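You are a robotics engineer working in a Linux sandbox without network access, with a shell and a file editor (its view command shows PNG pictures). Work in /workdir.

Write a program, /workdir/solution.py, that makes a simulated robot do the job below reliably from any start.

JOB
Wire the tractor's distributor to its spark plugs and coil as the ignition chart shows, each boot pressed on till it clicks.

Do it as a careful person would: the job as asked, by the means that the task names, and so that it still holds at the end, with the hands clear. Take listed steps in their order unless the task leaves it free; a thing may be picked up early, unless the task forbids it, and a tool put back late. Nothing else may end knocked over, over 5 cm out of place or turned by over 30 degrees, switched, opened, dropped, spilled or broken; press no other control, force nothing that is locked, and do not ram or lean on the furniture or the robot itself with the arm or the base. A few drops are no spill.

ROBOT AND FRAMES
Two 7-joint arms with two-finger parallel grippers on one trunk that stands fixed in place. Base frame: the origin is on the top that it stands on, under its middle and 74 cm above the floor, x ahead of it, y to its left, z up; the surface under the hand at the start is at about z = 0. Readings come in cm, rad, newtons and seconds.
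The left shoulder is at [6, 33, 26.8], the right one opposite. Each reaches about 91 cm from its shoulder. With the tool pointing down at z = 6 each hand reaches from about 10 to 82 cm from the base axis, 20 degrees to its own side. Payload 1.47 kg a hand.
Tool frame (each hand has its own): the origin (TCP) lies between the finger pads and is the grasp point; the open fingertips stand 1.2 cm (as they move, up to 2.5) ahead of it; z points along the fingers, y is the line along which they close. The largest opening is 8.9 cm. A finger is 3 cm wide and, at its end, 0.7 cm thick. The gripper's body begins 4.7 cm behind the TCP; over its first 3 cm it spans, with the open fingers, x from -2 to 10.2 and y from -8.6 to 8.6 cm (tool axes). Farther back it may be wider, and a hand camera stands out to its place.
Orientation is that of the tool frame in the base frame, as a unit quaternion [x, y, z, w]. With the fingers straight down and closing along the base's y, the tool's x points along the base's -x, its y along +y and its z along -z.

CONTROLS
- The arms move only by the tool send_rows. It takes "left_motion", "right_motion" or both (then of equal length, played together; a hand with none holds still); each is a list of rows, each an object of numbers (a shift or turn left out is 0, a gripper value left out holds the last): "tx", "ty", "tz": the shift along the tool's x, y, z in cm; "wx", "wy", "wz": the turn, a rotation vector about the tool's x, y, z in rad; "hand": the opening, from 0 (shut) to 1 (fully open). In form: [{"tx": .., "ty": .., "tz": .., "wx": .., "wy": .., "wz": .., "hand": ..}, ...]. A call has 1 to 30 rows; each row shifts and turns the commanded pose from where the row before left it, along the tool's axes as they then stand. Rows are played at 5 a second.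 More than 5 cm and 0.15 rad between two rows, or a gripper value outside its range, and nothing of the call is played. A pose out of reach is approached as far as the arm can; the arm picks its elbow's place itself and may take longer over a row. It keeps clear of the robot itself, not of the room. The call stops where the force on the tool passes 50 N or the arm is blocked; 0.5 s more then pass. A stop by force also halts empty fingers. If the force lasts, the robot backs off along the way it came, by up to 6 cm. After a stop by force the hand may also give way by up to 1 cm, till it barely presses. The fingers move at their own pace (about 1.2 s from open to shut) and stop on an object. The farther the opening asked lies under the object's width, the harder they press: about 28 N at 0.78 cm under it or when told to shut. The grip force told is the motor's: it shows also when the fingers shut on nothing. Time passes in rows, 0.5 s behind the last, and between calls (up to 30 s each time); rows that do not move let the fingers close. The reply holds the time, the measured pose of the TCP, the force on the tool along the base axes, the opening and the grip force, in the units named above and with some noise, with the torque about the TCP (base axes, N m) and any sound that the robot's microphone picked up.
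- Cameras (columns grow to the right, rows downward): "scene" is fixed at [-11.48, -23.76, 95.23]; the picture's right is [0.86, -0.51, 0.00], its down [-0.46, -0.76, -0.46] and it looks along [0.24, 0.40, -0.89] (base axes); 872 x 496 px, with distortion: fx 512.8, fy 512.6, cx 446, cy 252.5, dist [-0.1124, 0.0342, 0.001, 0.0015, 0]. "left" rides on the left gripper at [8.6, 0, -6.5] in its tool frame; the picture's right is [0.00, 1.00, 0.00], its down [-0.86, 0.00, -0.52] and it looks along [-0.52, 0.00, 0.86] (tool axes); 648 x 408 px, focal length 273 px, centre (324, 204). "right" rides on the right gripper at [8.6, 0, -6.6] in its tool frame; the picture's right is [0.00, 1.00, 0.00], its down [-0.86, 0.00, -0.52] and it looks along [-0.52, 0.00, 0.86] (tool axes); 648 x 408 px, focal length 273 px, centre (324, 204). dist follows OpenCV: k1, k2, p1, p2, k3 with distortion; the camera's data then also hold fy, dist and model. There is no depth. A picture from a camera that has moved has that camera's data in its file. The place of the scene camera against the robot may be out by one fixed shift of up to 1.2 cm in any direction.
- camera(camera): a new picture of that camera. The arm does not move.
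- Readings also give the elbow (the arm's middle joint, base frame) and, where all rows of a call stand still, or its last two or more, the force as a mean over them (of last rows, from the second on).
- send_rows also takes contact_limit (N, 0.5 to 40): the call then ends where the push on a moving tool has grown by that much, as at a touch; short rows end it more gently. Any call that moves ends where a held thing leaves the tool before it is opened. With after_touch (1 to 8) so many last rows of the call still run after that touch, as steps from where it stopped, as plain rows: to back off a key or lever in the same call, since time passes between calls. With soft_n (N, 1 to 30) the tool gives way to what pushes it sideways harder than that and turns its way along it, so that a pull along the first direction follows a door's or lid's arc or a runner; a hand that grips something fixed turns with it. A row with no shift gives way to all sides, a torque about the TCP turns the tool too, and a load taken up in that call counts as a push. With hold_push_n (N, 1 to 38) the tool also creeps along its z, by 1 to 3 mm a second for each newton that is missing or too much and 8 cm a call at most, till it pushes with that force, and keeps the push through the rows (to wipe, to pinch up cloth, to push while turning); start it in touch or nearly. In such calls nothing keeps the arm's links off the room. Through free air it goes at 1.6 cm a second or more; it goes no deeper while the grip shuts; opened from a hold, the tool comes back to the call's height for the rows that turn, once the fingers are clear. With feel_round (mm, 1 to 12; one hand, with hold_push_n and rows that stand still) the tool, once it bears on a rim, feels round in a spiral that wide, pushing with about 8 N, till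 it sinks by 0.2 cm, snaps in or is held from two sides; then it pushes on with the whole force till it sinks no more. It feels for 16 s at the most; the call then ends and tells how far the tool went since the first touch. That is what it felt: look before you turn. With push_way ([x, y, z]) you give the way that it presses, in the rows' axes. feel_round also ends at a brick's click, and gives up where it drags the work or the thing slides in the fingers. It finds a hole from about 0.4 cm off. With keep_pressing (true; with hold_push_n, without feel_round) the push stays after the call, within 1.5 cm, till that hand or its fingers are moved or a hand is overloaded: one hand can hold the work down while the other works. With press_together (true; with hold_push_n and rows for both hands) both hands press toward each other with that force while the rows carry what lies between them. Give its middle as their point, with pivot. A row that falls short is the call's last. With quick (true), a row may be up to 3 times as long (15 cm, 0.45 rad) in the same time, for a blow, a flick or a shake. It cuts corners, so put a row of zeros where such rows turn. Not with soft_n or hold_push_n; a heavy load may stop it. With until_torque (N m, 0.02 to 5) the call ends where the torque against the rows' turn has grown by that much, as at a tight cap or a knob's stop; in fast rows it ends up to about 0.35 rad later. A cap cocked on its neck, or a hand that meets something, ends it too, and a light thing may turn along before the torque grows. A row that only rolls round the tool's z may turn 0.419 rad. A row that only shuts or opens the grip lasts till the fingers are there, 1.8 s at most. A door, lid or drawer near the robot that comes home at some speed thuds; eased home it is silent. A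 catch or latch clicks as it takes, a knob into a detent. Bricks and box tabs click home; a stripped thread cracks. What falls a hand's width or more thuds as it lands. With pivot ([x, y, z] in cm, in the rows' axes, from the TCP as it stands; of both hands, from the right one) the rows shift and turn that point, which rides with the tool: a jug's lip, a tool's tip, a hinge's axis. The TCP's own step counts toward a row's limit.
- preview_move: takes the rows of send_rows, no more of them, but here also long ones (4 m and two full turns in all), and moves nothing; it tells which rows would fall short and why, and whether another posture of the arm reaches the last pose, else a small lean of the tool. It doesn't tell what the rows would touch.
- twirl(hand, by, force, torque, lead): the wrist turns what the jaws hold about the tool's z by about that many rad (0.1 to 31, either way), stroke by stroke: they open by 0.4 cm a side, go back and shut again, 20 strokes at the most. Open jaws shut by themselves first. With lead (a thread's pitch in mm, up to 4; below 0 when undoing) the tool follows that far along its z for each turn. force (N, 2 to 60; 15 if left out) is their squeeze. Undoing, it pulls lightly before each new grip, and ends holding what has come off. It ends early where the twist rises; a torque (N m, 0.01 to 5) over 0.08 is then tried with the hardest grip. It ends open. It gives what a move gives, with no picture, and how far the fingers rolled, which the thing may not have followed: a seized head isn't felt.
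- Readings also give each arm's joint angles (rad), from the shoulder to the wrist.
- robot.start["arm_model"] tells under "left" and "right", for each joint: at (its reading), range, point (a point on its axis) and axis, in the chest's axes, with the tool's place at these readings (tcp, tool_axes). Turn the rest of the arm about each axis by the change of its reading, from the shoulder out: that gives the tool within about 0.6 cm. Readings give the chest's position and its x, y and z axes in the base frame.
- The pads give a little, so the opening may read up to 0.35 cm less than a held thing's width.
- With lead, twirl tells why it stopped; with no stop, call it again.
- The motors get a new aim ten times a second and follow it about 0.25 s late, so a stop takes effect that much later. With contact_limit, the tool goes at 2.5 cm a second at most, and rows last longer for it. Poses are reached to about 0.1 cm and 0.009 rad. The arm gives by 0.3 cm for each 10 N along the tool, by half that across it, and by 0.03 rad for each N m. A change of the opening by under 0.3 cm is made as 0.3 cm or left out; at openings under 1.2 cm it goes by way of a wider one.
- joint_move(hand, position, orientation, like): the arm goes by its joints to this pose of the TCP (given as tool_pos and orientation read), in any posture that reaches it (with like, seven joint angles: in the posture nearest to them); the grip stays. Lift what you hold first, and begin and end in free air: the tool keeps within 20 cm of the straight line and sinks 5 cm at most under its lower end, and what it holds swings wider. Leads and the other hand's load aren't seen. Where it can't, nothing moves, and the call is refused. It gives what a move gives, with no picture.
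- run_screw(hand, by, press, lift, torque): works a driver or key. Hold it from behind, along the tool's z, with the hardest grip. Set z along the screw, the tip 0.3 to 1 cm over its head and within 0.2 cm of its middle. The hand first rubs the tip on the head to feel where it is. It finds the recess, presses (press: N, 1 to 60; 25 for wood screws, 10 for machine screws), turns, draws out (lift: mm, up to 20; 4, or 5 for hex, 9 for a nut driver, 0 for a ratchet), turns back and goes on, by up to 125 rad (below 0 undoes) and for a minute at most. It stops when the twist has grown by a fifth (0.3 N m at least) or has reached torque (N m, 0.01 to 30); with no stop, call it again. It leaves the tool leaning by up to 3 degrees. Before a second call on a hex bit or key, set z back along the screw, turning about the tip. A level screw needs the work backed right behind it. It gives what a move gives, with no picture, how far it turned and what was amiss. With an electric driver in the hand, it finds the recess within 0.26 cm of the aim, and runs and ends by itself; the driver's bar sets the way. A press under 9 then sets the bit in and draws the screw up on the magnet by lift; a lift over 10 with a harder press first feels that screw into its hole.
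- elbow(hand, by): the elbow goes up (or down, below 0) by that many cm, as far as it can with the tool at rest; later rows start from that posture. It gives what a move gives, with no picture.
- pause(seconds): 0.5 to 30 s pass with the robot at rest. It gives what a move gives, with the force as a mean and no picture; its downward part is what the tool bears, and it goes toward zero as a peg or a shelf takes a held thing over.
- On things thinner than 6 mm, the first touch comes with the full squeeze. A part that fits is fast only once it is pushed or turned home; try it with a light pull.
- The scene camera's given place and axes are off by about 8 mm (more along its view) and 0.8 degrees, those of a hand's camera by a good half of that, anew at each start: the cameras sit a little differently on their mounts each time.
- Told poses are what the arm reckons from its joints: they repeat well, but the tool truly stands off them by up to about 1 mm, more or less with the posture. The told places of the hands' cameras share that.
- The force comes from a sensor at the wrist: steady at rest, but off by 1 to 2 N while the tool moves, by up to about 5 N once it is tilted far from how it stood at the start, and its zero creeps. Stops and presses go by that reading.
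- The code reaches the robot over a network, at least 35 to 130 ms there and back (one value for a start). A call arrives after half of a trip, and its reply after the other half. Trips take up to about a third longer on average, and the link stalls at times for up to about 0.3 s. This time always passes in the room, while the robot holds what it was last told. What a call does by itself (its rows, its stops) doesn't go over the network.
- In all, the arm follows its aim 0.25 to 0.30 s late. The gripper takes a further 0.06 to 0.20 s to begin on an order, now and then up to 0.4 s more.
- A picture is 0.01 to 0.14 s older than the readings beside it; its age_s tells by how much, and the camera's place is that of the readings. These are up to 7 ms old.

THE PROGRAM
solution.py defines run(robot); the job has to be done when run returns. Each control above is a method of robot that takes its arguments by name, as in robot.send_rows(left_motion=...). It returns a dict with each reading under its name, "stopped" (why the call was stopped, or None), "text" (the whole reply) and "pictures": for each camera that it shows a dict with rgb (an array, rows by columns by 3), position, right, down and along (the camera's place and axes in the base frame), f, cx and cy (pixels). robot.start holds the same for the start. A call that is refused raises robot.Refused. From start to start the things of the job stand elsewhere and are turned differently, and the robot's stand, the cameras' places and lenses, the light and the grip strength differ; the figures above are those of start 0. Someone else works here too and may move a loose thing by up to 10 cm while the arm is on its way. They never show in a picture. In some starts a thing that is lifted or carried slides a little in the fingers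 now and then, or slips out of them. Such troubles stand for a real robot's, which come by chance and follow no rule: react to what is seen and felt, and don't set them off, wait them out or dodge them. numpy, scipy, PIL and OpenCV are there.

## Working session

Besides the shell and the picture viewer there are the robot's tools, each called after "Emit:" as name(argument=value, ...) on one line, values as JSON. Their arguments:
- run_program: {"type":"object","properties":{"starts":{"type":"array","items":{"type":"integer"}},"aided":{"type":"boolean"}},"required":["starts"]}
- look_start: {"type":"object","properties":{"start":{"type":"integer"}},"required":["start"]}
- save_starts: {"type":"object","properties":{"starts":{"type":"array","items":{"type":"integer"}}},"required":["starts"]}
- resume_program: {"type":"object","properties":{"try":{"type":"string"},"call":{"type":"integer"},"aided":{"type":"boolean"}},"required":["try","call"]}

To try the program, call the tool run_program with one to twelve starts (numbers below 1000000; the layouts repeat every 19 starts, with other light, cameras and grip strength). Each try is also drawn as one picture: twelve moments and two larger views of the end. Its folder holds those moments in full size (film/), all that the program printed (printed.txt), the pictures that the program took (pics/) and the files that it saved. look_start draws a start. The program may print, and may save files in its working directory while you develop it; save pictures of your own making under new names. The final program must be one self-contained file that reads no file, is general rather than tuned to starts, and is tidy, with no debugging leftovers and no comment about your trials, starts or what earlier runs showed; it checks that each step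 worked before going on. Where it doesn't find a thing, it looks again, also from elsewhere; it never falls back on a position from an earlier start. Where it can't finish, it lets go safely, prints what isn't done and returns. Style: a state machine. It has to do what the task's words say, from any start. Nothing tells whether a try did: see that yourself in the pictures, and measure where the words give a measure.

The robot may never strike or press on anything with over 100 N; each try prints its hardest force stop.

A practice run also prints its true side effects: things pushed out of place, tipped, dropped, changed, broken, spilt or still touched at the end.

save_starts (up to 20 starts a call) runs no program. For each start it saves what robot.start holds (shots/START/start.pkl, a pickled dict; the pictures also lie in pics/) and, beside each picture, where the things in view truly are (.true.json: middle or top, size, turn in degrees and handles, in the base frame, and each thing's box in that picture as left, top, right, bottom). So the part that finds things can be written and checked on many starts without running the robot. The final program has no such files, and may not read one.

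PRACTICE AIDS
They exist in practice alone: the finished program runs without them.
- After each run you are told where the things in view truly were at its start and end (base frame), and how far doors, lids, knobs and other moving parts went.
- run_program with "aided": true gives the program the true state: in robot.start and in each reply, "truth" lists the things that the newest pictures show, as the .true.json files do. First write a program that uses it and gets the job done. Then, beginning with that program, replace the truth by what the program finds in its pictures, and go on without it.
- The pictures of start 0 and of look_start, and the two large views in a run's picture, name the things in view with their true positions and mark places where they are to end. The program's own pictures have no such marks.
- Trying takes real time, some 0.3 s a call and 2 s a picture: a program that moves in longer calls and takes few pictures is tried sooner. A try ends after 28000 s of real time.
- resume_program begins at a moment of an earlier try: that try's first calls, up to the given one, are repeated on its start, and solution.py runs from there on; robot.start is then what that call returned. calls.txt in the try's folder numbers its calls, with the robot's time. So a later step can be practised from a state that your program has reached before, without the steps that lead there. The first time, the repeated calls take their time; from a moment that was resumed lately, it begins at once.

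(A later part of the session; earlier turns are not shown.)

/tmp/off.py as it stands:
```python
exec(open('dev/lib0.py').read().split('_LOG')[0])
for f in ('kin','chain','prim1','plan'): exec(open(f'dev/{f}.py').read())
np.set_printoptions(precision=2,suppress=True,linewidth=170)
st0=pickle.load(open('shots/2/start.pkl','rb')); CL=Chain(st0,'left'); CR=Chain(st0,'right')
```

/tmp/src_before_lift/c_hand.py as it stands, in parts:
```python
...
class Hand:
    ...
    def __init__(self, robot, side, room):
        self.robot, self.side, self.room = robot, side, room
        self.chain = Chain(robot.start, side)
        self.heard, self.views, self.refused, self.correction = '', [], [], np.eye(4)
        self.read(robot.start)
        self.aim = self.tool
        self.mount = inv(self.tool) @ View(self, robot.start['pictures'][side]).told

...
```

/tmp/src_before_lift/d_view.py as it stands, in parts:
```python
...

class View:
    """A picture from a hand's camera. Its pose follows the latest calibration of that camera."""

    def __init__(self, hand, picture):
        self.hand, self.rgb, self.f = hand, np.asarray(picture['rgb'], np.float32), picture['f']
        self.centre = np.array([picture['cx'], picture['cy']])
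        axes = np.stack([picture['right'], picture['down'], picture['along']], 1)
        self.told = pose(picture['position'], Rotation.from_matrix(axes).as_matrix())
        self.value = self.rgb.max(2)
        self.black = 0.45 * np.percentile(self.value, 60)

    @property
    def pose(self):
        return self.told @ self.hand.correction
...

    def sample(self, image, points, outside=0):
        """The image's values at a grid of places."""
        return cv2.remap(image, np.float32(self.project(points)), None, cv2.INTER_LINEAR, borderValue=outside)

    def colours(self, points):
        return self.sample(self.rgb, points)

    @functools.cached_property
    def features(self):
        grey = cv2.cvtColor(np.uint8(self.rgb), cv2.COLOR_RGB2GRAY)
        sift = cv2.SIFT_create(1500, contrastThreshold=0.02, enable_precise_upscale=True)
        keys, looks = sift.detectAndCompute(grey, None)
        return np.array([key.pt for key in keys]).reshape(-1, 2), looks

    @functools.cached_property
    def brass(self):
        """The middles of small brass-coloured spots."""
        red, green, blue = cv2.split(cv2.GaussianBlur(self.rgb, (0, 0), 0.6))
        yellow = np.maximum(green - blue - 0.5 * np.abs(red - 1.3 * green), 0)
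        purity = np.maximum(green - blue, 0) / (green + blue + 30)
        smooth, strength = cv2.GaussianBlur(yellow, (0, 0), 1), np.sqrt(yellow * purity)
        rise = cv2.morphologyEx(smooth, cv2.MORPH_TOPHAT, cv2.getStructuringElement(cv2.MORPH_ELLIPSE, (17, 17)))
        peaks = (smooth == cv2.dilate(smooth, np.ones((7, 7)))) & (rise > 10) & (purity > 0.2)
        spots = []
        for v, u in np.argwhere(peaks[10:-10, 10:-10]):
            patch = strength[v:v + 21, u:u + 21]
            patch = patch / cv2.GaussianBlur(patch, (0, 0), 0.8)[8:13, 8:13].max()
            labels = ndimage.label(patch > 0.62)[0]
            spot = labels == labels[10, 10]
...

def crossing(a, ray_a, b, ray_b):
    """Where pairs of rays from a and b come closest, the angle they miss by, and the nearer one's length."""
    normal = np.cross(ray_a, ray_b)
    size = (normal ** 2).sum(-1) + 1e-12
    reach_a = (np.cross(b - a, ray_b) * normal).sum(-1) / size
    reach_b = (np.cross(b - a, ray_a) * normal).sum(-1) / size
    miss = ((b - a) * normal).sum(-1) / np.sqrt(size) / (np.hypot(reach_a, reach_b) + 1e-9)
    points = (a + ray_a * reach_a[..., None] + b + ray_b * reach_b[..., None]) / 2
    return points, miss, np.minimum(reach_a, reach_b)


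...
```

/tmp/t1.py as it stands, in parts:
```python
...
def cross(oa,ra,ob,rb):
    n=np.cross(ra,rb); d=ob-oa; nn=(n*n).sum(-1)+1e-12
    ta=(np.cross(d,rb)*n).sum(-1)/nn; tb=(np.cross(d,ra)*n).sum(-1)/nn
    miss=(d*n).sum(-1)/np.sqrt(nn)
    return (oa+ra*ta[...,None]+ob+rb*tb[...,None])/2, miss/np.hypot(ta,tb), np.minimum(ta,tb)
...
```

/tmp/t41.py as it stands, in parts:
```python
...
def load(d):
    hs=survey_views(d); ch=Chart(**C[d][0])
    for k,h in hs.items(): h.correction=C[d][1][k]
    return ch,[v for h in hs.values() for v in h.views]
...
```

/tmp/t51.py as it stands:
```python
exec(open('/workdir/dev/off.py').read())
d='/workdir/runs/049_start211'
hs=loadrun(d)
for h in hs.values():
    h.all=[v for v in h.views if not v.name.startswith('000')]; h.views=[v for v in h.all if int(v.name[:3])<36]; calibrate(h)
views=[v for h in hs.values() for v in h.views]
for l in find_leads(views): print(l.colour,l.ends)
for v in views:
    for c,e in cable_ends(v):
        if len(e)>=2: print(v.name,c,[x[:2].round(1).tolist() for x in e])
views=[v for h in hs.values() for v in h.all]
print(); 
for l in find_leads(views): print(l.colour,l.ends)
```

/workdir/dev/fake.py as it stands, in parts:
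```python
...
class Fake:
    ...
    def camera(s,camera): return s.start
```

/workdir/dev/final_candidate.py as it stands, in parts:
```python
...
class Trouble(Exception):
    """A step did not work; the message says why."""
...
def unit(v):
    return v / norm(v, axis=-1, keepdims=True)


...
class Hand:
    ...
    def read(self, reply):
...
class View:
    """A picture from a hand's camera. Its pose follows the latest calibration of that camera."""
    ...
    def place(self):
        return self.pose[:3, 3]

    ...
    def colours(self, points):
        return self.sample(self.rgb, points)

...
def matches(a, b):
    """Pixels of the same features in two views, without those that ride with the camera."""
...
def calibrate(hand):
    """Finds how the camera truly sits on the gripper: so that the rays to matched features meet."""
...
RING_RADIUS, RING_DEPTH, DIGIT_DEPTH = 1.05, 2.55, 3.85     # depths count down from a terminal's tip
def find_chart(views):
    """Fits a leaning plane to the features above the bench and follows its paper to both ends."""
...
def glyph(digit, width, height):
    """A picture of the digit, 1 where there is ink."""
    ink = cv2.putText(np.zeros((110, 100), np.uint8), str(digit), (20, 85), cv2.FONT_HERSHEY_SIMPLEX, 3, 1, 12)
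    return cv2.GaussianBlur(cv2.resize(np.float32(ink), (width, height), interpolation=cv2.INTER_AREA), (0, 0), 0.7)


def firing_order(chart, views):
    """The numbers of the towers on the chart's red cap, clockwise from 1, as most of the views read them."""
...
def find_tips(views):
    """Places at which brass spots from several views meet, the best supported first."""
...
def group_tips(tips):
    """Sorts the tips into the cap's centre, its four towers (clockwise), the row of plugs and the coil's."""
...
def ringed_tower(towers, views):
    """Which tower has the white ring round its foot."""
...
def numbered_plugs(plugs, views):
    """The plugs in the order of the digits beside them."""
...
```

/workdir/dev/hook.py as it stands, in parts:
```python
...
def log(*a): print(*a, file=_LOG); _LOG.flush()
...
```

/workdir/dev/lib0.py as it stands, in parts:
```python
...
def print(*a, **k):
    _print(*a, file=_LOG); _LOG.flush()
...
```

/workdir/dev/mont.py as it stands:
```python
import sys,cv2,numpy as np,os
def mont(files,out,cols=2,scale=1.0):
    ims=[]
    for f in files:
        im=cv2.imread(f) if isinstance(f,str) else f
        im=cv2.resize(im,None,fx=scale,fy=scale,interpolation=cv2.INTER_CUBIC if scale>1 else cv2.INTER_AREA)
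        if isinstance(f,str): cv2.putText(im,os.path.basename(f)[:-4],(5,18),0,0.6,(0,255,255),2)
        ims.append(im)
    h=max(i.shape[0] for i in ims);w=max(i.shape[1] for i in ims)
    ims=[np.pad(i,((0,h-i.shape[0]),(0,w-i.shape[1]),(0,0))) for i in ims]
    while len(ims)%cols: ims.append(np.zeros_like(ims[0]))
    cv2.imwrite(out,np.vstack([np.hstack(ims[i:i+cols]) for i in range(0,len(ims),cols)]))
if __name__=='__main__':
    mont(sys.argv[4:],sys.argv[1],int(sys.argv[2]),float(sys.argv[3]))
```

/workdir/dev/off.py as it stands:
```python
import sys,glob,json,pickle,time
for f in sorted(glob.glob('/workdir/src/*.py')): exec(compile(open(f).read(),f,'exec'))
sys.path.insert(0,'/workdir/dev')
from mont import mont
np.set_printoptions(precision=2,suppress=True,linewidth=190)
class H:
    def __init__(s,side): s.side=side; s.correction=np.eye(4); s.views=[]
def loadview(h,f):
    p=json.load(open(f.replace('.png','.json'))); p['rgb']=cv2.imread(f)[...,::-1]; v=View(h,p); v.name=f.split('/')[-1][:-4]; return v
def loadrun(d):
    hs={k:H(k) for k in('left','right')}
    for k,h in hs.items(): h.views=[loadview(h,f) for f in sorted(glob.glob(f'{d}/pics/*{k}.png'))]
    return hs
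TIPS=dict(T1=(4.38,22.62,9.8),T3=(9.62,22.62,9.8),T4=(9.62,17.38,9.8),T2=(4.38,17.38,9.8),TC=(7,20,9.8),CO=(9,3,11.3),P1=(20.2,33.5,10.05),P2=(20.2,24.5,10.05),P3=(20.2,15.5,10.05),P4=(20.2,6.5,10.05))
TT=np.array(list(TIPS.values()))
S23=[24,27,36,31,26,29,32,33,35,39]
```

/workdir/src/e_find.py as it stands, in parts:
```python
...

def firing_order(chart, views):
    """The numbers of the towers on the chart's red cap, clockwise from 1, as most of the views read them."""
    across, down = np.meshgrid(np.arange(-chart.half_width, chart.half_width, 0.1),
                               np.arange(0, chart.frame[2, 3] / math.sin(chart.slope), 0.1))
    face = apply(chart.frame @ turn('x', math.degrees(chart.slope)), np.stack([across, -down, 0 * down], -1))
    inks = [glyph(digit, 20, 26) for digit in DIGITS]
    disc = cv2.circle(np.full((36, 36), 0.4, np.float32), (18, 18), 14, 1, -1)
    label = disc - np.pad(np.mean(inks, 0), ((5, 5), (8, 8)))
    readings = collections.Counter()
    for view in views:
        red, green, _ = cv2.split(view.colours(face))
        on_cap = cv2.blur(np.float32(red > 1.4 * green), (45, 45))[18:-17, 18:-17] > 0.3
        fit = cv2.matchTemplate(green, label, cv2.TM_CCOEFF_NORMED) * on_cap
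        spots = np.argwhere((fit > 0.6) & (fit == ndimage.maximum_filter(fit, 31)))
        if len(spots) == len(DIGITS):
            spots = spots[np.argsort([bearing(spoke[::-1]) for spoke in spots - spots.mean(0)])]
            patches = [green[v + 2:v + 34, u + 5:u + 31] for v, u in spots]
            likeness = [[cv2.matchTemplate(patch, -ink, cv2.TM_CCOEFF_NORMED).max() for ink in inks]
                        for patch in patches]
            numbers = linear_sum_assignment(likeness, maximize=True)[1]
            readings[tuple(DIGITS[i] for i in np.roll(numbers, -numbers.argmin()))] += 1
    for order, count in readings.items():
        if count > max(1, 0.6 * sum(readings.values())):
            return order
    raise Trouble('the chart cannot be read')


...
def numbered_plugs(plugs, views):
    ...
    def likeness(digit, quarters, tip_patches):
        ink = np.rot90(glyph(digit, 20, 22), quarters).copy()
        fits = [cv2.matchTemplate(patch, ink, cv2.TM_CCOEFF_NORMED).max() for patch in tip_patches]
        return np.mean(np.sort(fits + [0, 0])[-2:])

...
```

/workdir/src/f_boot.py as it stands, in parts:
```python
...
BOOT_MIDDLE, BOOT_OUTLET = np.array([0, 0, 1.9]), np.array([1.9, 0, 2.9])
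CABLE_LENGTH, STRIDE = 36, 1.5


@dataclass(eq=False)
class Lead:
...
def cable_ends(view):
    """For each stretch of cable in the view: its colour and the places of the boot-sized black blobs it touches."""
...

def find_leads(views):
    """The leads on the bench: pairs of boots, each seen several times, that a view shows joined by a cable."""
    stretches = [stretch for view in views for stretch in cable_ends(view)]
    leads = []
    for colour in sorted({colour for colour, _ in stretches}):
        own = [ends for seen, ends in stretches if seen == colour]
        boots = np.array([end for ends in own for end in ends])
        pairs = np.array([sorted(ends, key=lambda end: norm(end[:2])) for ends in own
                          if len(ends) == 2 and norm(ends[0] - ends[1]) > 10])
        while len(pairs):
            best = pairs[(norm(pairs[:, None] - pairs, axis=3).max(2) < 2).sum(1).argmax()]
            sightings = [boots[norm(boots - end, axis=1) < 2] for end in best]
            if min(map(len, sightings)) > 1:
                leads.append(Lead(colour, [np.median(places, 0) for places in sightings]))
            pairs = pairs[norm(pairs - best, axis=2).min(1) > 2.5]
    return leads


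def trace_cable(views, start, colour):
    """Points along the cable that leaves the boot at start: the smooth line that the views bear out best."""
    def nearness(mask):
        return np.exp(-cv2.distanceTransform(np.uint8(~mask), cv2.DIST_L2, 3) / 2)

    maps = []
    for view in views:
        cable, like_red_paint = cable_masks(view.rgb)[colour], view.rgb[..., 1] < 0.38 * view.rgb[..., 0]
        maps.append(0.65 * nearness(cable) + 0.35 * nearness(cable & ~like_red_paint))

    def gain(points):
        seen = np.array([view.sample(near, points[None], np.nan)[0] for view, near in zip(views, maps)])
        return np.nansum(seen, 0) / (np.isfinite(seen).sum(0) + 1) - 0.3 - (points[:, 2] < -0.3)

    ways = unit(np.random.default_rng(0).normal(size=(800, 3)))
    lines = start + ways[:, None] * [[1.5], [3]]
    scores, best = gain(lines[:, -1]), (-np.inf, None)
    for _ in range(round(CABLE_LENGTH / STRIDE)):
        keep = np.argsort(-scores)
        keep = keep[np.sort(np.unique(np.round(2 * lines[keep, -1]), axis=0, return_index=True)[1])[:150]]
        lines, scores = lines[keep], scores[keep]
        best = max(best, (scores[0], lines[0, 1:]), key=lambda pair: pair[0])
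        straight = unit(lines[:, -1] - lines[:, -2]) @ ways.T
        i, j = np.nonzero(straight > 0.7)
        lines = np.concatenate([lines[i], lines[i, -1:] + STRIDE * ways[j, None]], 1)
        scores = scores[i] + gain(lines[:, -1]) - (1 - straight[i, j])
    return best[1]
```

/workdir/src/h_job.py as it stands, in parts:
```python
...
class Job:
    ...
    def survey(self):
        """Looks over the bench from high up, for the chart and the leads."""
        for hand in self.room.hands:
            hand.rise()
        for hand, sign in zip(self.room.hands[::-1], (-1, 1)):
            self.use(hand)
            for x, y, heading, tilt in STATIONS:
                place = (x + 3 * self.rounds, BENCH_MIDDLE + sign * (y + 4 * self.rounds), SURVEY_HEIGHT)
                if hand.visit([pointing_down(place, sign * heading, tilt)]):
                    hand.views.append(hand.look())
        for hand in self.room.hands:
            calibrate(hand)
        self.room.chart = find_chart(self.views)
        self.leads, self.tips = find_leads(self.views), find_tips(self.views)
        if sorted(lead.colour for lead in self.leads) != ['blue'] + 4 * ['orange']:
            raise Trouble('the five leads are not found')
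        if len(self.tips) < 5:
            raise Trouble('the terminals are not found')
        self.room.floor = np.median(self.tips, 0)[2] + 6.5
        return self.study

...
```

```bash
cd /workdir && python3 - <<'EOF'
def rep(p,a,b):
    s=open(p).read(); assert s.count(a)==1,(p,a,s.count(a)); open(p,'w').write(s.replace(a,b))
s=open('src/f_boot.py').read()
i=s.index('def find_leads'); j=s.index('def trace_cable')
s=s[:i]+'''def find_leads(views):
    """The leads on the bench: the pairs of boots that most views show joined by a cable."""
    stretches = [stretch for view in views for stretch in cable_ends(view)]
    leads = []
    for colour, count in LEADS.items():
        own = [ends for seen, ends in stretches if seen == colour]
        boots = np.array([end for ends in own for end in ends])
        pairs = np.array([sorted(ends, key=lambda end: norm(end[:2])) for ends in own
                          if len(ends) == 2 and 0.45 < norm(ends[0] - ends[1]) / CABLE_LENGTH < 1.2])
        found = []
        while len(found) < count:
            if not len(pairs):
                raise Trouble(f'not all {colour} leads are found')
            best = pairs[(norm(pairs[:, None] - pairs, axis=3).max(2) < 2).sum(1).argmax()]
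            sightings = [boots[norm(boots - end, axis=1) < 2] for end in best]
            if min(map(len, sightings)) > 1:
                found.append(Lead(colour, [np.median(places, 0) for places in sightings]))
            pairs = pairs[norm(pairs - best, axis=2).min(1) > 2.5]
        leads += found
    return leads


'''+s[j:]
open('src/f_boot.py','w').write(s)
rep('src/f_boot.py',"CABLE_LENGTH, STRIDE = 36, 1.5\n","CABLE_LENGTH, STRIDE = 36, 1.5\nLEADS = {'orange': 4, 'blue': 1}\n")
rep('src/h_job.py',"""        if sorted(lead.colour for lead in self.leads) != ['blue'] + 4 * ['orange']:
            raise Trouble('the five leads are not found')
""","")
EOF
cat > /tmp/t53.py <<'EOF'
exec(open('/workdir/dev/off.py').read())
import multiprocessing as mp, os, re
cv2.setNumThreads(1)
TRUE=np.array([[[1.2,y],[33.2,y]] for y in (-16,-10,47,53,59)])
def split(d):
    """survey and study pictures of the first round"""
    fs=[f for f in sorted(glob.glob(f'{d}/pics/*.png')) if 'scene' not in f and not f.split('/')[-1].startswith('000')]
    n=0; seen_left=False
    for f in fs[:14]:
        if json.load(open(f[:-3]+'json'))['position'][2]<39 or ('right' in f and seen_left): break
        seen_left|='left' in f; n+=1
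    rest=fs[n:]; a=0
    while a<7 and 'left' in rest[a]: a+=1
    b=a
    while b<a+7 and 'right' in rest[b]: b+=1
    return fs[:n],rest[:b]
def blur(s): return lambda x,r: cv2.GaussianBlur(x,(0,0),s)
def gain(*g): return lambda x,r: x*np.float32(g)
AUG={'as is':gain(1,1,1),'warm':gain(1.06,1,0.91),'cool':gain(0.94,1,1.09),'green':gain(.96,1.04,.96),'pink':gain(1.04,.96,1.04),'dark':gain(.75,.75,.75),'bright':gain(1.25,1.25,1.25),'blur':blur(0.6),'noise':lambda x,r:x+r.normal(0,3,x.shape)}
def one(job):
    d,k=job; matches.cache_clear(); r=np.random.default_rng(1)
    A,B=split(d); hs={s:H(s) for s in('left','right')}
    def add(fs):
        for f in fs:
            h=hs['left' if 'left' in f else 'right']; p=json.load(open(f[:-3]+'json'))
            p['rgb']=np.uint8(np.clip(AUG[k](np.float32(cv2.imread(f)[...,::-1]),r),0,255)); h.views.append(View(h,p))
        for h in hs.values(): calibrate(h)
        return [v for h in hs.values() for v in h.views]
    bad=[]
    def step(name,f):
        try: return f()
        except (Trouble,ValueError,IndexError) as e: bad.append(f'{name}: {e}')
    try:
        views=add(A)
        chart=step('chart',lambda:find_chart(views)); leads=step('leads',lambda:find_leads(views)); tips=find_tips(views)
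        if leads and max(norm(TRUE-np.array(l.ends)[:,:2],axis=2).max(1).min() for l in leads)>2: bad.append('WRONG lead')
        if len(tips)<5: bad.append('few tips')
        elif abs(np.median(tips,0)[2]-9.9)>1 : bad.append('WRONG floor %.1f'%np.median(tips,0)[2])
        views=add(B)
    except Trouble as e: return d,k,[str(e)],None
    g=step('group',lambda:group_tips(find_tips(views))); err=None
    if chart:
        o=step('order',lambda:firing_order(chart,views))
        if o and o!=(1,3,4,2): bad.append('WRONG order')
    if g:
        centre,towers,plugs,coil=g
        first=step('ring',lambda:ringed_tower(towers,[v for v in views if norm(v.place-centre)<32]))
        if first is not None and norm(towers[first]-TT[0])>1: bad.append('WRONG ring')
        pl=step('digits',lambda:numbered_plugs(plugs,views))
        if pl and norm(pl[0]-TT[6])>1: bad.append('WRONG digits')
        P=np.array([centre,*towers,*plugs,coil]); D=P[:,None]-TT; D=D[np.arange(10),norm(D,axis=2).argmin(1)]
        err=norm(D[:,:2],axis=1).max()
        if err>0.35: bad.append('tips off %.2f'%err)
    return d,k,bad,err
if __name__=='__main__':
    ds=[d for p in sys.argv[1].split(',') for d in sorted(glob.glob('/workdir/runs/'+p)) if '049_start211' not in d]
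    ks=sys.argv[2].split(',') if len(sys.argv)>2 else list(AUG)
    with mp.Pool(2,maxtasksperchild=6) as p:
        R=p.map(one,[(d,k) for k in ks for d in ds],1)
    for k in ks:
        own=[r for r in R if r[1]==k]; e=[r[3] for r in own if r[3]]
        print(k,len(own),'runs; bad',sum(bool(r[2]) for r in own),'tip err median %.2f max %.2f'%(np.median(e),max(e)))
        for r in own:
            if r[2]: print('    ',r[0].split('/')[-1],r[2])
EOF
python3 /tmp/t51.py | grep -v "_left\|_right"; time timeout 570 python3 /tmp/t53.py '038*,039*,040*,048*' 'as is'
```

```text
orange [array([ 1.16, 46.92,  2.7 ]), array([33.28, 47.23,  2.7 ])]
orange [array([ 1.12, -9.98,  2.7 ]), array([ 33.28, -10.15,   2.7 ])]
orange [array([ 0.9 , 52.89,  2.7 ]), array([33.25, 53.19,  2.7 ])]
orange [array([ 0.94, 58.85,  2.7 ]), array([33.28, 59.08,  2.7 ])]
blue [array([  1.26, -16.  ,   2.7 ]), array([ 33.29, -16.18,   2.7 ])]

orange [array([ 1.19, 46.91,  2.7 ]), array([33.22, 47.2 ,  2.7 ])]
orange [array([ 1.22, -9.96,  2.7 ]), array([ 33.2 , -10.16,   2.7 ])]
orange [array([ 1.17, 52.87,  2.7 ]), array([33.23, 53.19,  2.7 ])]
orange [array([ 1.07, 58.89,  2.7 ]), array([33.25, 59.1 ,  2.7 ])]
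blue [array([  1.26, -15.98,   2.7 ]), array([ 33.2 , -16.17,   2.7 ])]
as is 48 runs; bad 1 tip err median 0.12 max 0.24
     038_start89 ['group: the spark plugs are not found']
real	1m50.517s
user	3m29.653s
sys	0m3.592s
```

```bash
cd /workdir && head -5 runs/038_start89/log.txt | cut -c1-150; cat runs/038_start89/printed.txt; time python3 /tmp/t53.py '038*,039*,040*,048*' 'warm,cool,green,pink,dark,bright,blur,noise'
```

```text
#0 t=0 survey 
#28 t=35 study 
   TROUBLE the spark plugs are not found
#48 t=66 study 
      plug 4 [20.16  6.41 10.01]
study  the spark plugs are not found
All ten boots have clicked home. time 564.6 calls 453
Still running in the background as job /tmp/bash_jobs.1000/b8b633558483 (pid 12964).
```

```bash
cat /tmp/bash_jobs.1000/b8b633558483/stdout /tmp/bash_jobs.1000/b8b633558483/stderr | cut -c1-200
```

```text
#0 t=0 survey 
#28 t=35 study 
   TROUBLE the spark plugs are not found
#48 t=66 study 
      plug 4 [20.16  6.41 10.01]
study  the spark plugs are not found
All ten boots have clicked home. time 564.6 calls 453
warm 48 runs; bad 4 tip err median 0.11 max 0.21
     038_start90 ['order: the chart cannot be read']
     039_start99 ['order: the chart cannot be read']
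     040_start104 ['order: the chart cannot be read']
     040_start61 ['order: the chart cannot be read']
cool 48 runs; bad 19 tip err median 0.12 max 0.21
     038_start79 ['few tips']
     038_start80 ['group: the spark plugs are not found']
     038_start81 ['few tips']
     038_start82 ['few tips']
     038_start84 ['leads: not all orange leads are found']
     039_start100 ['leads: not all orange leads are found', 'few tips']
     039_start91 ['leads: not all orange leads are found']
     039_start92 ['few tips']
     039_start94 ['few tips']
     039_start95 ['leads: not all orange leads are found', 'few tips']
     040_start103 ['leads: not all orange leads are found']
     040_start105 ['few tips']
     040_start108 ['few tips']
     040_start62 ['leads: not all orange leads are found', 'few tips']
     040_start71 ['leads: not all orange leads are found', 'few tips']
     048_start200 ['few tips']
     048_start208 ['few tips']
     048_start209 ['few tips']
     048_start211 ['few tips', 'ring: the white ring is not made out']
green 48 runs; bad 1 tip err median 0.12 max 0.21
     038_start85 ['ring: the white ring is not made out']
pink 48 runs; bad 42 tip err median 0.12 max 0.23
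     038_start79 ['few tips']
     038_start80 ['few tips', 'group: the spark plugs are not found']
     038_start81 ['few tips']
     038_start82 ['few tips']
     038_start83 ['few tips']
     038_start84 ['few tips']
     038_start85 ['few tips']
     038_start86 ['few tips']
     038_start87 ['few tips']
     038_start88 ['few tips']
     038_start90 ['few tips']
     039_start100 ['few tips']
     039_start102 ['few tips']
     039_start91 ['few tips']
     039_start92 ['few tips']
     039_start93 ['few tips']
     039_start94 ['few tips']
     039_start95 ['few tips']
     039_start97 ['few tips']
     039_start98 ['few tips']
     039_start99 ['few tips']
     040_start103 ['few tips']
     040_start104 ['few tips']
     040_start107 ['few tips']
     040_start108 ['few tips']
     040_start109 ['few tips']
     040_start110 ['few tips']
     040_start111 ['few tips']
     040_start61 ['few tips']
     040_start62 ['few tips']
     040_start71 ['few tips']
     048_start200 ['few tips']
     048_start201 ['few tips']
     048_start202 ['few tips']
     048_start204 ['few tips']
     048_start205 ['few tips']
     048_start206 ['few tips']
     048_start207 ['few tips']
     048_start208 ['few tips']
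     048_start209 ['few tips']
     048_start210 ['few tips']
     048_start211 ['few tips', 'ring: the white ring is not made out']
dark 48 runs; bad 3 tip err median 0.11 max 0.25
     039_start100 ['few tips']
     039_start97 ['few tips']
     048_start200 ['few tips']
bright 48 runs; bad 5 tip err median 0.11 max 0.23
     038_start89 ['group: the spark plugs are not found']
     039_start100 ['few tips']
     039_start92 ['few tips']
     048_start200 ['few tips']
     048_start206 ['leads: not all orange leads are found']
blur 48 runs; bad 6 tip err median 0.12 max 0.21
     038_start80 ['group: the spark plugs are not found']
     038_start89 ['group: the spark plugs are not found']
     039_start100 ['few tips']
     039_start97 ['few tips']
     048_start200 ['few tips']
     048_start209 ['WRONG floor 8.8']
noise 48 runs; bad 3 tip err median 0.12 max 0.21
     038_start80 ['group: the spark plugs are not found']
     038_start89 ['group: the spark plugs are not found']
     040_start71 ['leads: not all orange leads are found']

real	16m16.434s
user	31m43.831s
sys	0m27.713s
```

```bash
cd /workdir && cat > /tmp/t54.py <<'EOF'
exec(open('/workdir/dev/off.py').read())
import multiprocessing as mp
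cv2.setNumThreads(1)
R=pickle.load(open('/tmp/leads.pkl','rb'))
def one(d):
    hs={k:H(k) for k in('left','right')}; out={}
    for k,h in hs.items():
        h.correction,names=R[d][1][k]; h.views=[loadview(h,f'{d}/pics/{n}.png') for n in names]
        px=np.concatenate([v.rgb[::4,::4].reshape(-1,3) for v in h.views]); px=px[(px.min(1)>25)&(px.max(1)<245)]
        ch=np.log(px[:,[0,2]]/px[:,1:2])
        wood=np.median(ch[(ch[:,1]<-0.25)&(ch[:,0]<0.45)],0)
        per=[]
        for v in h.views:
            p=v.rgb[::4,::4].reshape(-1,3); p=p[(p.min(1)>25)&(p.max(1)<245)]; c=np.log(p[:,[0,2]]/p[:,1:2]); per.append(np.median(c[(c[:,1]<-0.25)&(c[:,0]<0.45)],0))
        pale=px[(np.ptp(px,axis=1)<0.3*px.max(1))&(px.max(1)>90)]
        grey=np.median(np.log(pale[:,[0,2]]/pale[:,1:2]),0)
        out[k]=np.r_[wood,np.std(per,0),grey,np.median([v.black/0.45 for v in h.views]),len(pale)/len(px)]
    tips=find_tips([v for h in hs.values() for v in h.views])
    return d,out,len(tips),np.mean(tips,0),np.median(tips,0)[2]
if __name__=='__main__':
    with mp.Pool(2,maxtasksperchild=8) as p: O=p.map(one,list(R),1)
    pickle.dump(O,open('/tmp/casts.pkl','wb'))
    A=np.array([o[1][k] for o in O for k in('left','right')])
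    print('wood r/g, b/g | per-view sd | grey r/g, b/g | level | pale share'); print(np.percentile(A,[0,5,25,50,75,95,100],axis=0).round(3))
    print('wood-grey', np.percentile(A[:,:2]-A[:,4:6],[0,5,50,95,100],axis=0).round(3))
    print('tips',np.bincount([o[2] for o in O])); print('mean',np.percentile([o[3] for o in O],[0,5,50,95,100],axis=0)); print('z',np.percentile([o[4] for o in O],[0,5,50,95,100]))
EOF
sed -i 's/precision=2/precision=3/' dev/off.py; time python3 /tmp/t54.py
```

```text
wood r/g, b/g | per-view sd | grey r/g, b/g | level | pale share
[[  0.071  -0.473   0.001   0.003  -0.084  -0.179 122.      0.259]
 [  0.149  -0.436   0.003   0.005  -0.027  -0.124 133.85    0.344]
 [  0.176  -0.405   0.004   0.007   0.     -0.095 145.25    0.371]
 [  0.192  -0.383   0.005   0.008   0.018  -0.072 153.      0.391]
 [  0.21   -0.358   0.006   0.009   0.036  -0.051 162.      0.412]
 [  0.237  -0.329   0.007   0.012   0.062  -0.024 181.15    0.446]
 [  0.301  -0.282   0.007   0.031   0.12    0.019 255.      0.76 ]]
wood-grey [[ 0.071 -0.373]
 [ 0.162 -0.33 ]
 [ 0.173 -0.309]
 [ 0.185 -0.296]
 [ 0.2   -0.102]]
tips [ 0  0  0  0  0  4  9 14 20 20 21  9  2]
mean [[ 8.141 11.434  9.716]
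 [ 9.183 12.793  9.853]
 [12.502 15.946 10.135]
 [14.56  18.415 10.526]
 [15.647 19.965 10.906]]
z [ 9.519  9.717 10.038 10.412 11.094]
real	0m26.432s
user	0m48.194s
sys	0m2.600s
```

```bash
cd /workdir && python3 - <<'EOF'
import pickle,numpy as np
np.set_printoptions(precision=3,suppress=True,linewidth=170)
O=pickle.load(open('/tmp/casts.pkl','rb'))
rows=[(o[0].split('/')[-1],k,o[1][k],o[2]) for o in O for k in('left','right')]
print('brightest'); [print(r) for r in sorted(rows,key=lambda r:-r[2][6])[:7]]
print('darkest'); [print(r) for r in sorted(rows,key=lambda r:r[2][6])[:3]]
d=lambda r:np.abs(r[2][:2]-r[2][4:6]-[0.173,-0.309]).max()
print('wood-grey outliers'); [print(r,round(d(r),3)) for r in sorted(rows,key=lambda r:-d(r))[:7]]
print('few tips'); [print(o[0].split('/')[-1],o[2],o[1]['left'][[0,1,6]],o[1]['right'][[0,1,6]]) for o in O if o[2]<=6]
EOF
```

```text
brightest
('048_start206', 'right', array([  0.2  ,  -0.385,   0.004,   0.006,   0.   ,  -0.012, 255.   ,   0.259], dtype=float32), 10)
('048_start202', 'left', array([  0.206,  -0.379,   0.005,   0.009,   0.037,  -0.082, 193.   ,   0.434], dtype=float32), 11)
('032_start63', 'left', array([  0.193,  -0.402,   0.005,   0.009,   0.032,  -0.105, 189.   ,   0.389], dtype=float32), 6)
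('033_start72', 'right', array([  0.2  ,  -0.41 ,   0.006,   0.01 ,   0.032,  -0.096, 188.   ,   0.346], dtype=float32), 8)
('032_start67', 'right', array([  0.176,  -0.35 ,   0.004,   0.009,   0.004,  -0.032, 187.   ,   0.379], dtype=float32), 7)
('038_start86', 'left', array([  0.219,  -0.391,   0.006,   0.009,   0.059,  -0.102, 187.   ,   0.401], dtype=float32), 7)
('041_start113', 'right', array([  0.231,  -0.431,   0.005,   0.007,   0.066,  -0.129, 187.   ,   0.363], dtype=float32), 9)
darkest
('025_start45', 'right', array([  0.227,  -0.453,   0.004,   0.009,   0.04 ,  -0.125, 122.   ,   0.311], dtype=float32), 9)
('040_start107', 'right', array([  0.174,  -0.393,   0.005,   0.009,  -0.007,  -0.081, 123.   ,   0.407], dtype=float32), 11)
('033_start74', 'right', array([  0.181,  -0.37 ,   0.003,   0.005,   0.007,  -0.049, 124.   ,   0.409], dtype=float32), 7)
wood-grey outliers
('032_start64', 'right', array([  0.071,  -0.282,   0.005,   0.031,   0.   ,  -0.179, 141.   ,   0.76 ], dtype=float32), 6) 0.207
('048_start206', 'right', array([  0.2  ,  -0.385,   0.004,   0.006,   0.   ,  -0.012, 255.   ,   0.259], dtype=float32), 10) 0.064
('035_start76', 'right', array([  0.184,  -0.369,   0.005,   0.008,  -0.005,  -0.026, 151.   ,   0.363], dtype=float32), 8) 0.033
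('040_start105', 'right', array([  0.242,  -0.473,   0.007,   0.013,   0.058,  -0.136, 148.   ,   0.35 ], dtype=float32), 10) 0.028
('031_start57', 'right', array([  0.15 ,  -0.426,   0.006,   0.009,  -0.025,  -0.089, 155.   ,   0.37 ], dtype=float32), 9) 0.028
('035_start76', 'left', array([  0.198,  -0.372,   0.004,   0.005,   0.022,  -0.037, 178.   ,   0.398], dtype=float32), 8) 0.026
('040_start105', 'left', array([  0.212,  -0.451,   0.004,   0.007,   0.031,  -0.116, 139.   ,   0.413], dtype=float32), 10) 0.026
few tips
027_start40 6 [  0.185  -0.383 161.   ] [  0.198  -0.386 143.   ]
031_start52 5 [  0.218  -0.322 143.   ] [  0.245  -0.342 138.   ]
032_start63 6 [  0.193  -0.402 189.   ] [  0.195  -0.423 166.   ]
032_start64 6 [  0.185  -0.306 154.   ] [  0.071  -0.282 141.   ]
033_start71 5 [  0.177  -0.344 150.   ] [  0.178  -0.342 138.   ]
039_start100 5 [  0.193  -0.364 154.   ] [  0.187  -0.348 174.   ]
039_start92 6 [  0.213  -0.357 153.   ] [  0.189  -0.371 168.   ]
039_start97 5 [  0.218  -0.353 161.   ] [  0.219  -0.392 161.   ]
040_start62 6 [  0.186  -0.388 148.   ] [  0.237  -0.386 156.   ]
041_start114 6 [  0.203  -0.381 175.   ] [  0.219  -0.416 172.   ]
048_start200 6 [  0.173  -0.345 155.   ] [  0.179  -0.341 172.   ]
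048_start201 6 [  0.176  -0.383 168.   ] [  0.193  -0.384 162.   ]
049_start200 6 [  0.172  -0.344 158.   ] [  0.178  -0.341 172.   ]
```

```bash
cd /workdir && python3 - <<'EOF'
from PIL import Image
import glob
W=Image.new('RGB',(432*4,272*2))
for r,(d,ix) in enumerate((('048_start206',(1,3,7,12)),('032_start64',(1,3,7,12)))):
    fs=sorted(glob.glob(f'/workdir/runs/{d}/pics/*right.png'))
    for i,k in enumerate(ix): W.paste(Image.open(fs[k]).resize((432,272)),(432*i,272*r))
W.save('/tmp/m2.png')
EOF
```

```text
(no output)
```

View /tmp/m2.png

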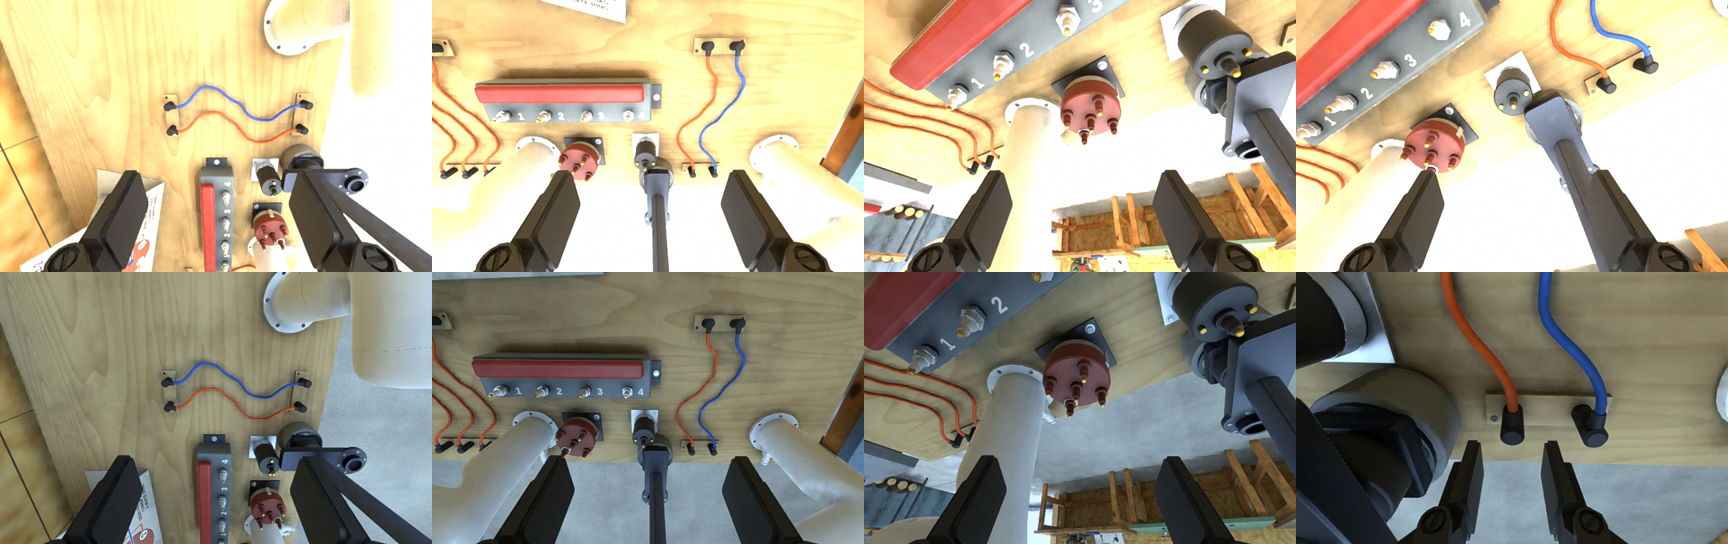

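```bash
cd /workdir && cp -r src /tmp/src_before_balance && python3 - <<'EOF'
def rep(p,a,b):
    s=open(p).read(); assert s.count(a)==1,(p,a,s.count(a)); open(p,'w').write(s.replace(a,b))
rep('src/d_view.py','''class View:
    """A picture from a hand's camera. Its pose follows the latest calibration of that camera."""

    def __init__(self, hand, picture):
        self.hand, self.rgb, self.f = hand, np.asarray(picture['rgb'], np.float32), picture['f']
''','''BENCH_TOP = np.mgrid[0:40, -30:70, 0:1].reshape(3, 40, -1).T
WOOD = np.array([1.21, 1, 0.68])    # red, green and blue of the bench in a camera without a cast
WELL_LIT = 130                      # and its green in one that is not dim


class View:
    """A picture from a hand's camera. Its pose follows the latest calibration of that camera."""

    def __init__(self, hand, picture):
        self.hand, self.raw, self.f = hand, np.asarray(picture['rgb'], np.uint8), picture['f']
''')
rep('src/d_view.py','''        self.value = self.rgb.max(2)
        self.black = 0.45 * np.percentile(self.value, 60)

''','''
    @functools.cached_property
    def rgb(self):
        return np.float32(np.minimum(self.raw * self.hand.gains, 255))

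    @functools.cached_property
    def value(self):
        return self.rgb.max(2)

    @functools.cached_property
    def black(self):
        return 0.45 * np.percentile(self.value, 60)

''')
rep('src/d_view.py','''def crossing(a, ray_a''','''def balance(hand):
    """Finds the gains that take out the camera's colour cast and dimness, from the bench in its views."""
    seen = np.concatenate([view.sample(view.raw, BENCH_TOP).reshape(-1, 3) for view in hand.views])
    seen = seen[seen.min(1) > 0]
    bright = seen[(seen[:, 1] > 0.5 * np.median(seen[:, 1])) & (seen.max(1) < 250)]
    if len(bright):
        tint = np.median(bright / bright[:, 1:2], axis=0)
        hand.gains = np.clip(WOOD / tint, 0.7, 1.4) * max(WELL_LIT / np.median(seen[:, 1]), 1)


def crossing(a, ray_a''')
rep('src/c_hand.py',"""        self.heard, self.views, self.refused, self.correction = '', [], [], np.eye(4)
""","""        self.heard, self.views, self.refused = '', [], []
        self.correction, self.gains = np.eye(4), np.ones(3)
""")
rep('src/h_job.py',"""        for hand in self.room.hands:
            calibrate(hand)
        self.room.chart""","""        for hand in self.room.hands:
            balance(hand)
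            calibrate(hand)
        self.room.chart""")
rep('dev/off.py',"s.correction=np.eye(4);","s.correction=np.eye(4); s.gains=np.ones(3);")
EOF
cat > /tmp/t55.py <<'EOF'
exec(open('/workdir/dev/off.py').read())
R=pickle.load(open('/tmp/leads.pkl','rb')); O={o[0]:o for o in pickle.load(open('/tmp/casts.pkl','rb'))}
rows=[]
for d in R:
    for k in ('left','right'):
        h=H(k); h.views=[loadview(h,f'{d}/pics/{n}.png') for n in R[d][1][k][1]]
        seen=np.concatenate([v.sample(v.raw,BENCH_TOP).reshape(-1,3) for v in h.views]); seen=seen[seen.min(1)>0]
        balance(h); g=h.gains; w=O[d][1][k][:2]
        rows.append([*g,*(w+np.log(g[[0,2]]/g[1])),np.median(seen[:,1])])
        if d[-8:] in('start206','_start64'): print(d,k,np.array(rows[-1]))
print(BENCH_TOP.shape,BENCH_TOP[3,5]); print('gains | wood chroma after | green'); print(np.percentile(rows,[0,5,25,50,75,95,100],axis=0))
EOF
python3 /tmp/t55.py
```

```text
/workdir/runs/032_start64 left [  1.214   1.204   1.097   0.193  -0.399 108.   ]
/workdir/runs/032_start64 right [  1.406   1.193   0.995   0.236  -0.463 109.   ]
/workdir/runs/048_start206 left [  1.216   1.13    1.073   0.195  -0.401 115.   ]
/workdir/runs/048_start206 right [  1.014   1.      0.948   0.214  -0.438 204.   ]
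(100, 40, 3) [  5 -27   0]
gains | wood chroma after | green
[[  0.988   1.      0.937   0.19   -0.463  81.   ]
 [  1.021   1.024   0.991   0.192  -0.426  93.925]
 [  1.127   1.111   1.078   0.194  -0.407 103.   ]
 [  1.202   1.193   1.168   0.197  -0.403 109.   ]
 [  1.273   1.262   1.216   0.199  -0.4   117.   ]
 [  1.393   1.384   1.388   0.207  -0.397 127.   ]
 [  1.557   1.605   1.682   0.236  -0.395 204.   ]]
```

```bash
cd /workdir && sed -i 's/^WOOD = np.array(\[1.21, 1, 0.68\])    #/WOOD = np.array([1.2, 1, 0.69])     #/; s/^WELL_LIT = 130 /WELL_LIT = 105 /' src/d_view.py && grep -n "^WOOD\|^WELL" src/d_view.py && python3 - <<'EOF'
s=open('/tmp/t53.py').read()
s=s.replace("def one(job):","""AUG.update({'vwarm':gain(1.15,1,.82),'vcool':gain(.85,1,1.2),'vpink':gain(1.08,.92,1.08),'vdark':lambda x,r:x*0.42+r.normal(0,1.5,x.shape),'over':gain(1.8,1.8,1.8),'vblur':blur(1.1),'vnoise':lambda x,r:x+r.normal(0,7,x.shape)})
def one(job):""")
s=s.replace("p['rgb']=np.uint8(np.clip(AUG[k](np.float32(cv2.imread(f)[...,::-1]),r),0,255))","p['rgb']=np.uint8(np.clip(AUG[k if k[0] not in 'vo' or h.side==('left','right')[int(d[-1])%2] else 'as is'](np.float32(cv2.imread(f)[...,::-1]),r)+0.5,0,255))")
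s=s.replace("        for h in hs.values(): calibrate(h)\n","        for h in hs.values():\n            if fs is A: balance(h)\n            calibrate(h)\n")
open('/tmp/t53.py','w').write(s)
EOF
time python3 /tmp/t53.py '038*,039*,040*,048*' 'as is,pink,cool,warm'; time python3 /tmp/t53.py '040*,048*' 'vwarm,vcool,vpink,vdark,over,vblur,vnoise'
```

```text
< truncated: earlier output is in /tmp/bash_jobs.1000/29f872d5a3a3/stdout >
t208 ['digits: the numbers of the plugs are not made out']
     048_start209 ['digits: the numbers of the plugs are not made out']
     048_start210 ['digits: the numbers of the plugs are not made out']
     048_start211 ['few tips', 'digits: the numbers of the plugs are not made out']
cool 48 runs; bad 27 tip err median 0.11 max 0.21
     038_start80 ['group: the spark plugs are not found']
     038_start81 ['digits: the numbers of the plugs are not made out']
     038_start85 ['digits: the numbers of the plugs are not made out']
     038_start87 ['digits: the numbers of the plugs are not made out']
     038_start88 ['digits: the numbers of the plugs are not made out']
     039_start102 ['digits: the numbers of the plugs are not made out']
     039_start93 ['digits: the numbers of the plugs are not made out']
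     039_start94 ['digits: the numbers of the plugs are not made out']
     039_start95 ['digits: the numbers of the plugs are not made out']
     039_start96 ['digits: the numbers of the plugs are not made out']
     039_start98 ['digits: the numbers of the plugs are not made out']
     039_start99 ['digits: the numbers of the plugs are not made out']
     040_start103 ['digits: the numbers of the plugs are not made out']
     040_start105 ['digits: the numbers of the plugs are not made out']
     040_start106 ['digits: the numbers of the plugs are not made out']
     040_start110 ['digits: the numbers of the plugs are not made out']
     040_start62 ['digits: the numbers of the plugs are not made out']
     048_start200 ['digits: the numbers of the plugs are not made out']
     048_start201 ['digits: the numbers of the plugs are not made out']
     048_start202 ['digits: the numbers of the plugs are not made out']
     048_start203 ['digits: the numbers of the plugs are not made out']
     048_start204 ['digits: the numbers of the plugs are not made out']
     048_start205 ['digits: the numbers of the plugs are not made out']
     048_start208 ['digits: the numbers of the plugs are not made out']
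     048_start209 ['digits: the numbers of the plugs are not made out']
     048_start210 ['digits: the numbers of the plugs are not made out']
     048_start211 ['few tips', 'digits: the numbers of the plugs are not made out']
warm 48 runs; bad 24 tip err median 0.11 max 0.21
     038_start80 ['group: the spark plugs are not found']
     038_start85 ['digits: the numbers of the plugs are not made out']
     038_start89 ['digits: the numbers of the plugs are not made out']
     039_start102 ['digits: the numbers of the plugs are not made out']
     039_start94 ['digits: the numbers of the plugs are not made out']
     039_start96 ['digits: the numbers of the plugs are not made out']
     039_start97 ['digits: the numbers of the plugs are not made out']
     039_start98 ['digits: the numbers of the plugs are not made out']
     040_start103 ['digits: the numbers of the plugs are not made out']
     040_start110 ['digits: the numbers of the plugs are not made out']
     040_start111 ['digits: the numbers of the plugs are not made out']
     040_start62 ['digits: the numbers of the plugs are not made out']
     048_start200 ['digits: the numbers of the plugs are not made out']
     048_start201 ['digits: the numbers of the plugs are not made out']
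     048_start202 ['digits: the numbers of the plugs are not made out']
     048_start203 ['digits: the numbers of the plugs are not made out']
     048_start204 ['digits: the numbers of the plugs are not made out']
     048_start205 ['digits: the numbers of the plugs are not made out']
     048_start206 ['digits: the numbers of the plugs are not made out']
     048_start207 ['WRONG digits']
     048_start208 ['digits: the numbers of the plugs are not made out']
     048_start209 ['digits: the numbers of the plugs are not made out']
     048_start210 ['digits: the numbers of the plugs are not made out']
     048_start211 ['few tips', 'digits: the numbers of the plugs are not made out']
Still running in the background as job /tmp/bash_jobs.1000/29f872d5a3a3 (pid 13523).
real	8m59.158s
user	17m3.798s
sys	0m32.598s
```

```bash
cd /workdir && cat > /tmp/t56.py <<'EOF'
src=open('/tmp/t53.py').read().split("if __name__")[0]; exec(src)
d='/workdir/runs/048_start201'; A,B=split(d); hs={s:H(s) for s in('left','right')}
for f in A+B:
    h=hs['left' if 'left' in f else 'right']; h.views.append(loadview(h,f))
for h in hs.values(): balance(h); calibrate(h); print(h.gains)
views=[v for h in hs.values() for v in h.views]
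centre,towers,plugs,coil=group_tips(find_tips(views))
along=unit((plugs[-1]-plugs[0])*[1,1,0]); across,pitch=np.cross(along,[0,0,1]),norm(plugs[1]-plugs[0]); steps=np.arange(-pitch/2,pitch/2,0.1)
grid=steps[None,:,None]*along+steps[:,None,None]*across-[0,0,DIGIT_DEPTH]
ink=glyph(1,20,22)
for tip in plugs:
    for v in views:
        if norm(v.place-tip)<36:
            p=v.colours(tip+grid).min(-1); r=cv2.matchTemplate(p,ink,cv2.TM_CCOEFF_NORMED); i,j=np.unravel_index(r.argmax(),r.shape)
            if r.max()>0.9: print(v.name,'best %.2f'%r.max(),'spread of that window %.4f'%p[i:i+22,j:j+20].std(),'rounded: %.2f'%cv2.matchTemplate(np.rint(p),ink,cv2.TM_CCOEFF_NORMED).max())
EOF
python3 /tmp/t56.py; grep -n "runs; bad" /tmp/bash_jobs.1000/29f872d5a3a3/stdout
```

```text
[1.01  1.    0.996]
[0.996 1.    0.988]
060_right best 1.00 spread of that window 0.0000 rounded: 0.23
068_right best 0.99 spread of that window 0.0000 rounded: 0.68
060_right best 1.00 spread of that window 0.0000 rounded: 0.48
066_right best 1.00 spread of that window 0.0000 rounded: 0.39
070_right best 1.00 spread of that window 0.0000 rounded: 0.05
045_left best 1.00 spread of that window 0.0000 rounded: 0.27
057_right best 1.00 spread of that window 0.0000 rounded: 0.00
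3:as is 48 runs; bad 30 tip err median 0.11 max 0.24
34:pink 48 runs; bad 28 tip err median 0.11 max 0.22
63:cool 48 runs; bad 27 tip err median 0.11 max 0.21
91:warm 48 runs; bad 24 tip err median 0.11 max 0.21
116:vwarm 24 runs; bad 16 tip err median 0.12 max 0.20
133:vcool 24 runs; bad 14 tip err median 0.12 max 0.21
148:vpink 24 runs; bad 15 tip err median 0.12 max 0.21
164:vdark 24 runs; bad 12 tip err median 0.12 max 0.20
177:over 24 runs; bad 15 tip err median 0.12 max 0.19
193:vblur 24 runs; bad 17 tip err median 0.13 max 0.21
211:vnoise 24 runs; bad 15 tip err median 0.12 max 0.20
```

```bash
cd /workdir && python3 - <<'EOF'
def rep(p,a,b):
    s=open(p).read(); assert s.count(a)==1,(p,a,s.count(a)); open(p,'w').write(s.replace(a,b))
p='src/e_find.py'
rep(p,'''def firing_order(''','''def correlate(image, template):
    """How well the template fits at each place. Whole grey levels keep flat places from passing for a fit."""
    return cv2.matchTemplate(np.rint(image), template, cv2.TM_CCOEFF_NORMED)


def firing_order(''')
rep(p,"cv2.matchTemplate(green, label, cv2.TM_CCOEFF_NORMED)","correlate(green, label)")
rep(p,"""            likeness = [[cv2.matchTemplate(patch, -ink, cv2.TM_CCOEFF_NORMED).max() for ink in inks]
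                        for patch in patches]
""","""            likeness = [[correlate(patch, -ink).max() for ink in inks] for patch in patches]
""")
rep(p,"cv2.matchTemplate(patch, ink, cv2.TM_CCOEFF_NORMED).max()","correlate(patch, ink).max()")
EOF
grep -n matchTemplate src/*.py; (python3 /tmp/t53.py '038*,039*,040*,048*' 'as is,pink'; python3 /tmp/t53.py '040*,048*' 'vwarm,vcool,vpink,vdark,over,vblur,vnoise') > /tmp/stress.txt 2>&1; cut -c1-170 /tmp/stress.txt | head -70
```

```text
src/e_find.py:51:    return cv2.matchTemplate(np.rint(image), template, cv2.TM_CCOEFF_NORMED)
Still running in the background as job /tmp/bash_jobs.1000/46c9d9459f82 (pid 13894).
```

```bash
cut -c1-170 /tmp/stress.txt | head -80
```

```text
as is 48 runs; bad 3 tip err median 0.11 max 0.24
     038_start80 ['group: the spark plugs are not found']
     048_start206 ['WRONG floor 11.1']
     048_start211 ['few tips']
pink 48 runs; bad 2 tip err median 0.11 max 0.22
     038_start80 ['group: the spark plugs are not found']
     048_start211 ['few tips']
vwarm 24 runs; bad 1 tip err median 0.12 max 0.20
     048_start211 ['few tips']
vcool 24 runs; bad 1 tip err median 0.12 max 0.21
     048_start211 ['few tips']
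vpink 24 runs; bad 1 tip err median 0.12 max 0.21
     048_start206 ['WRONG floor 11.0']
vdark 24 runs; bad 0 tip err median 0.12 max 0.20
over 24 runs; bad 6 tip err median 0.12 max 0.19
     040_start104 ['leads: not all orange leads are found']
     040_start106 ['leads: not all orange leads are found']
     048_start200 ['leads: not all orange leads are found']
     048_start202 ['leads: not all orange leads are found']
     048_start204 ['leads: not all orange leads are found']
     048_start205 ['leads: not all blue leads are found']
vblur 24 runs; bad 4 tip err median 0.13 max 0.21
     040_start105 ['few tips']
     048_start204 ['few tips']
     048_start206 ['WRONG floor 11.3']
     048_start211 ['few tips']
vnoise 24 runs; bad 1 tip err median 0.12 max 0.20
     048_start206 ['WRONG floor 11.0']
```

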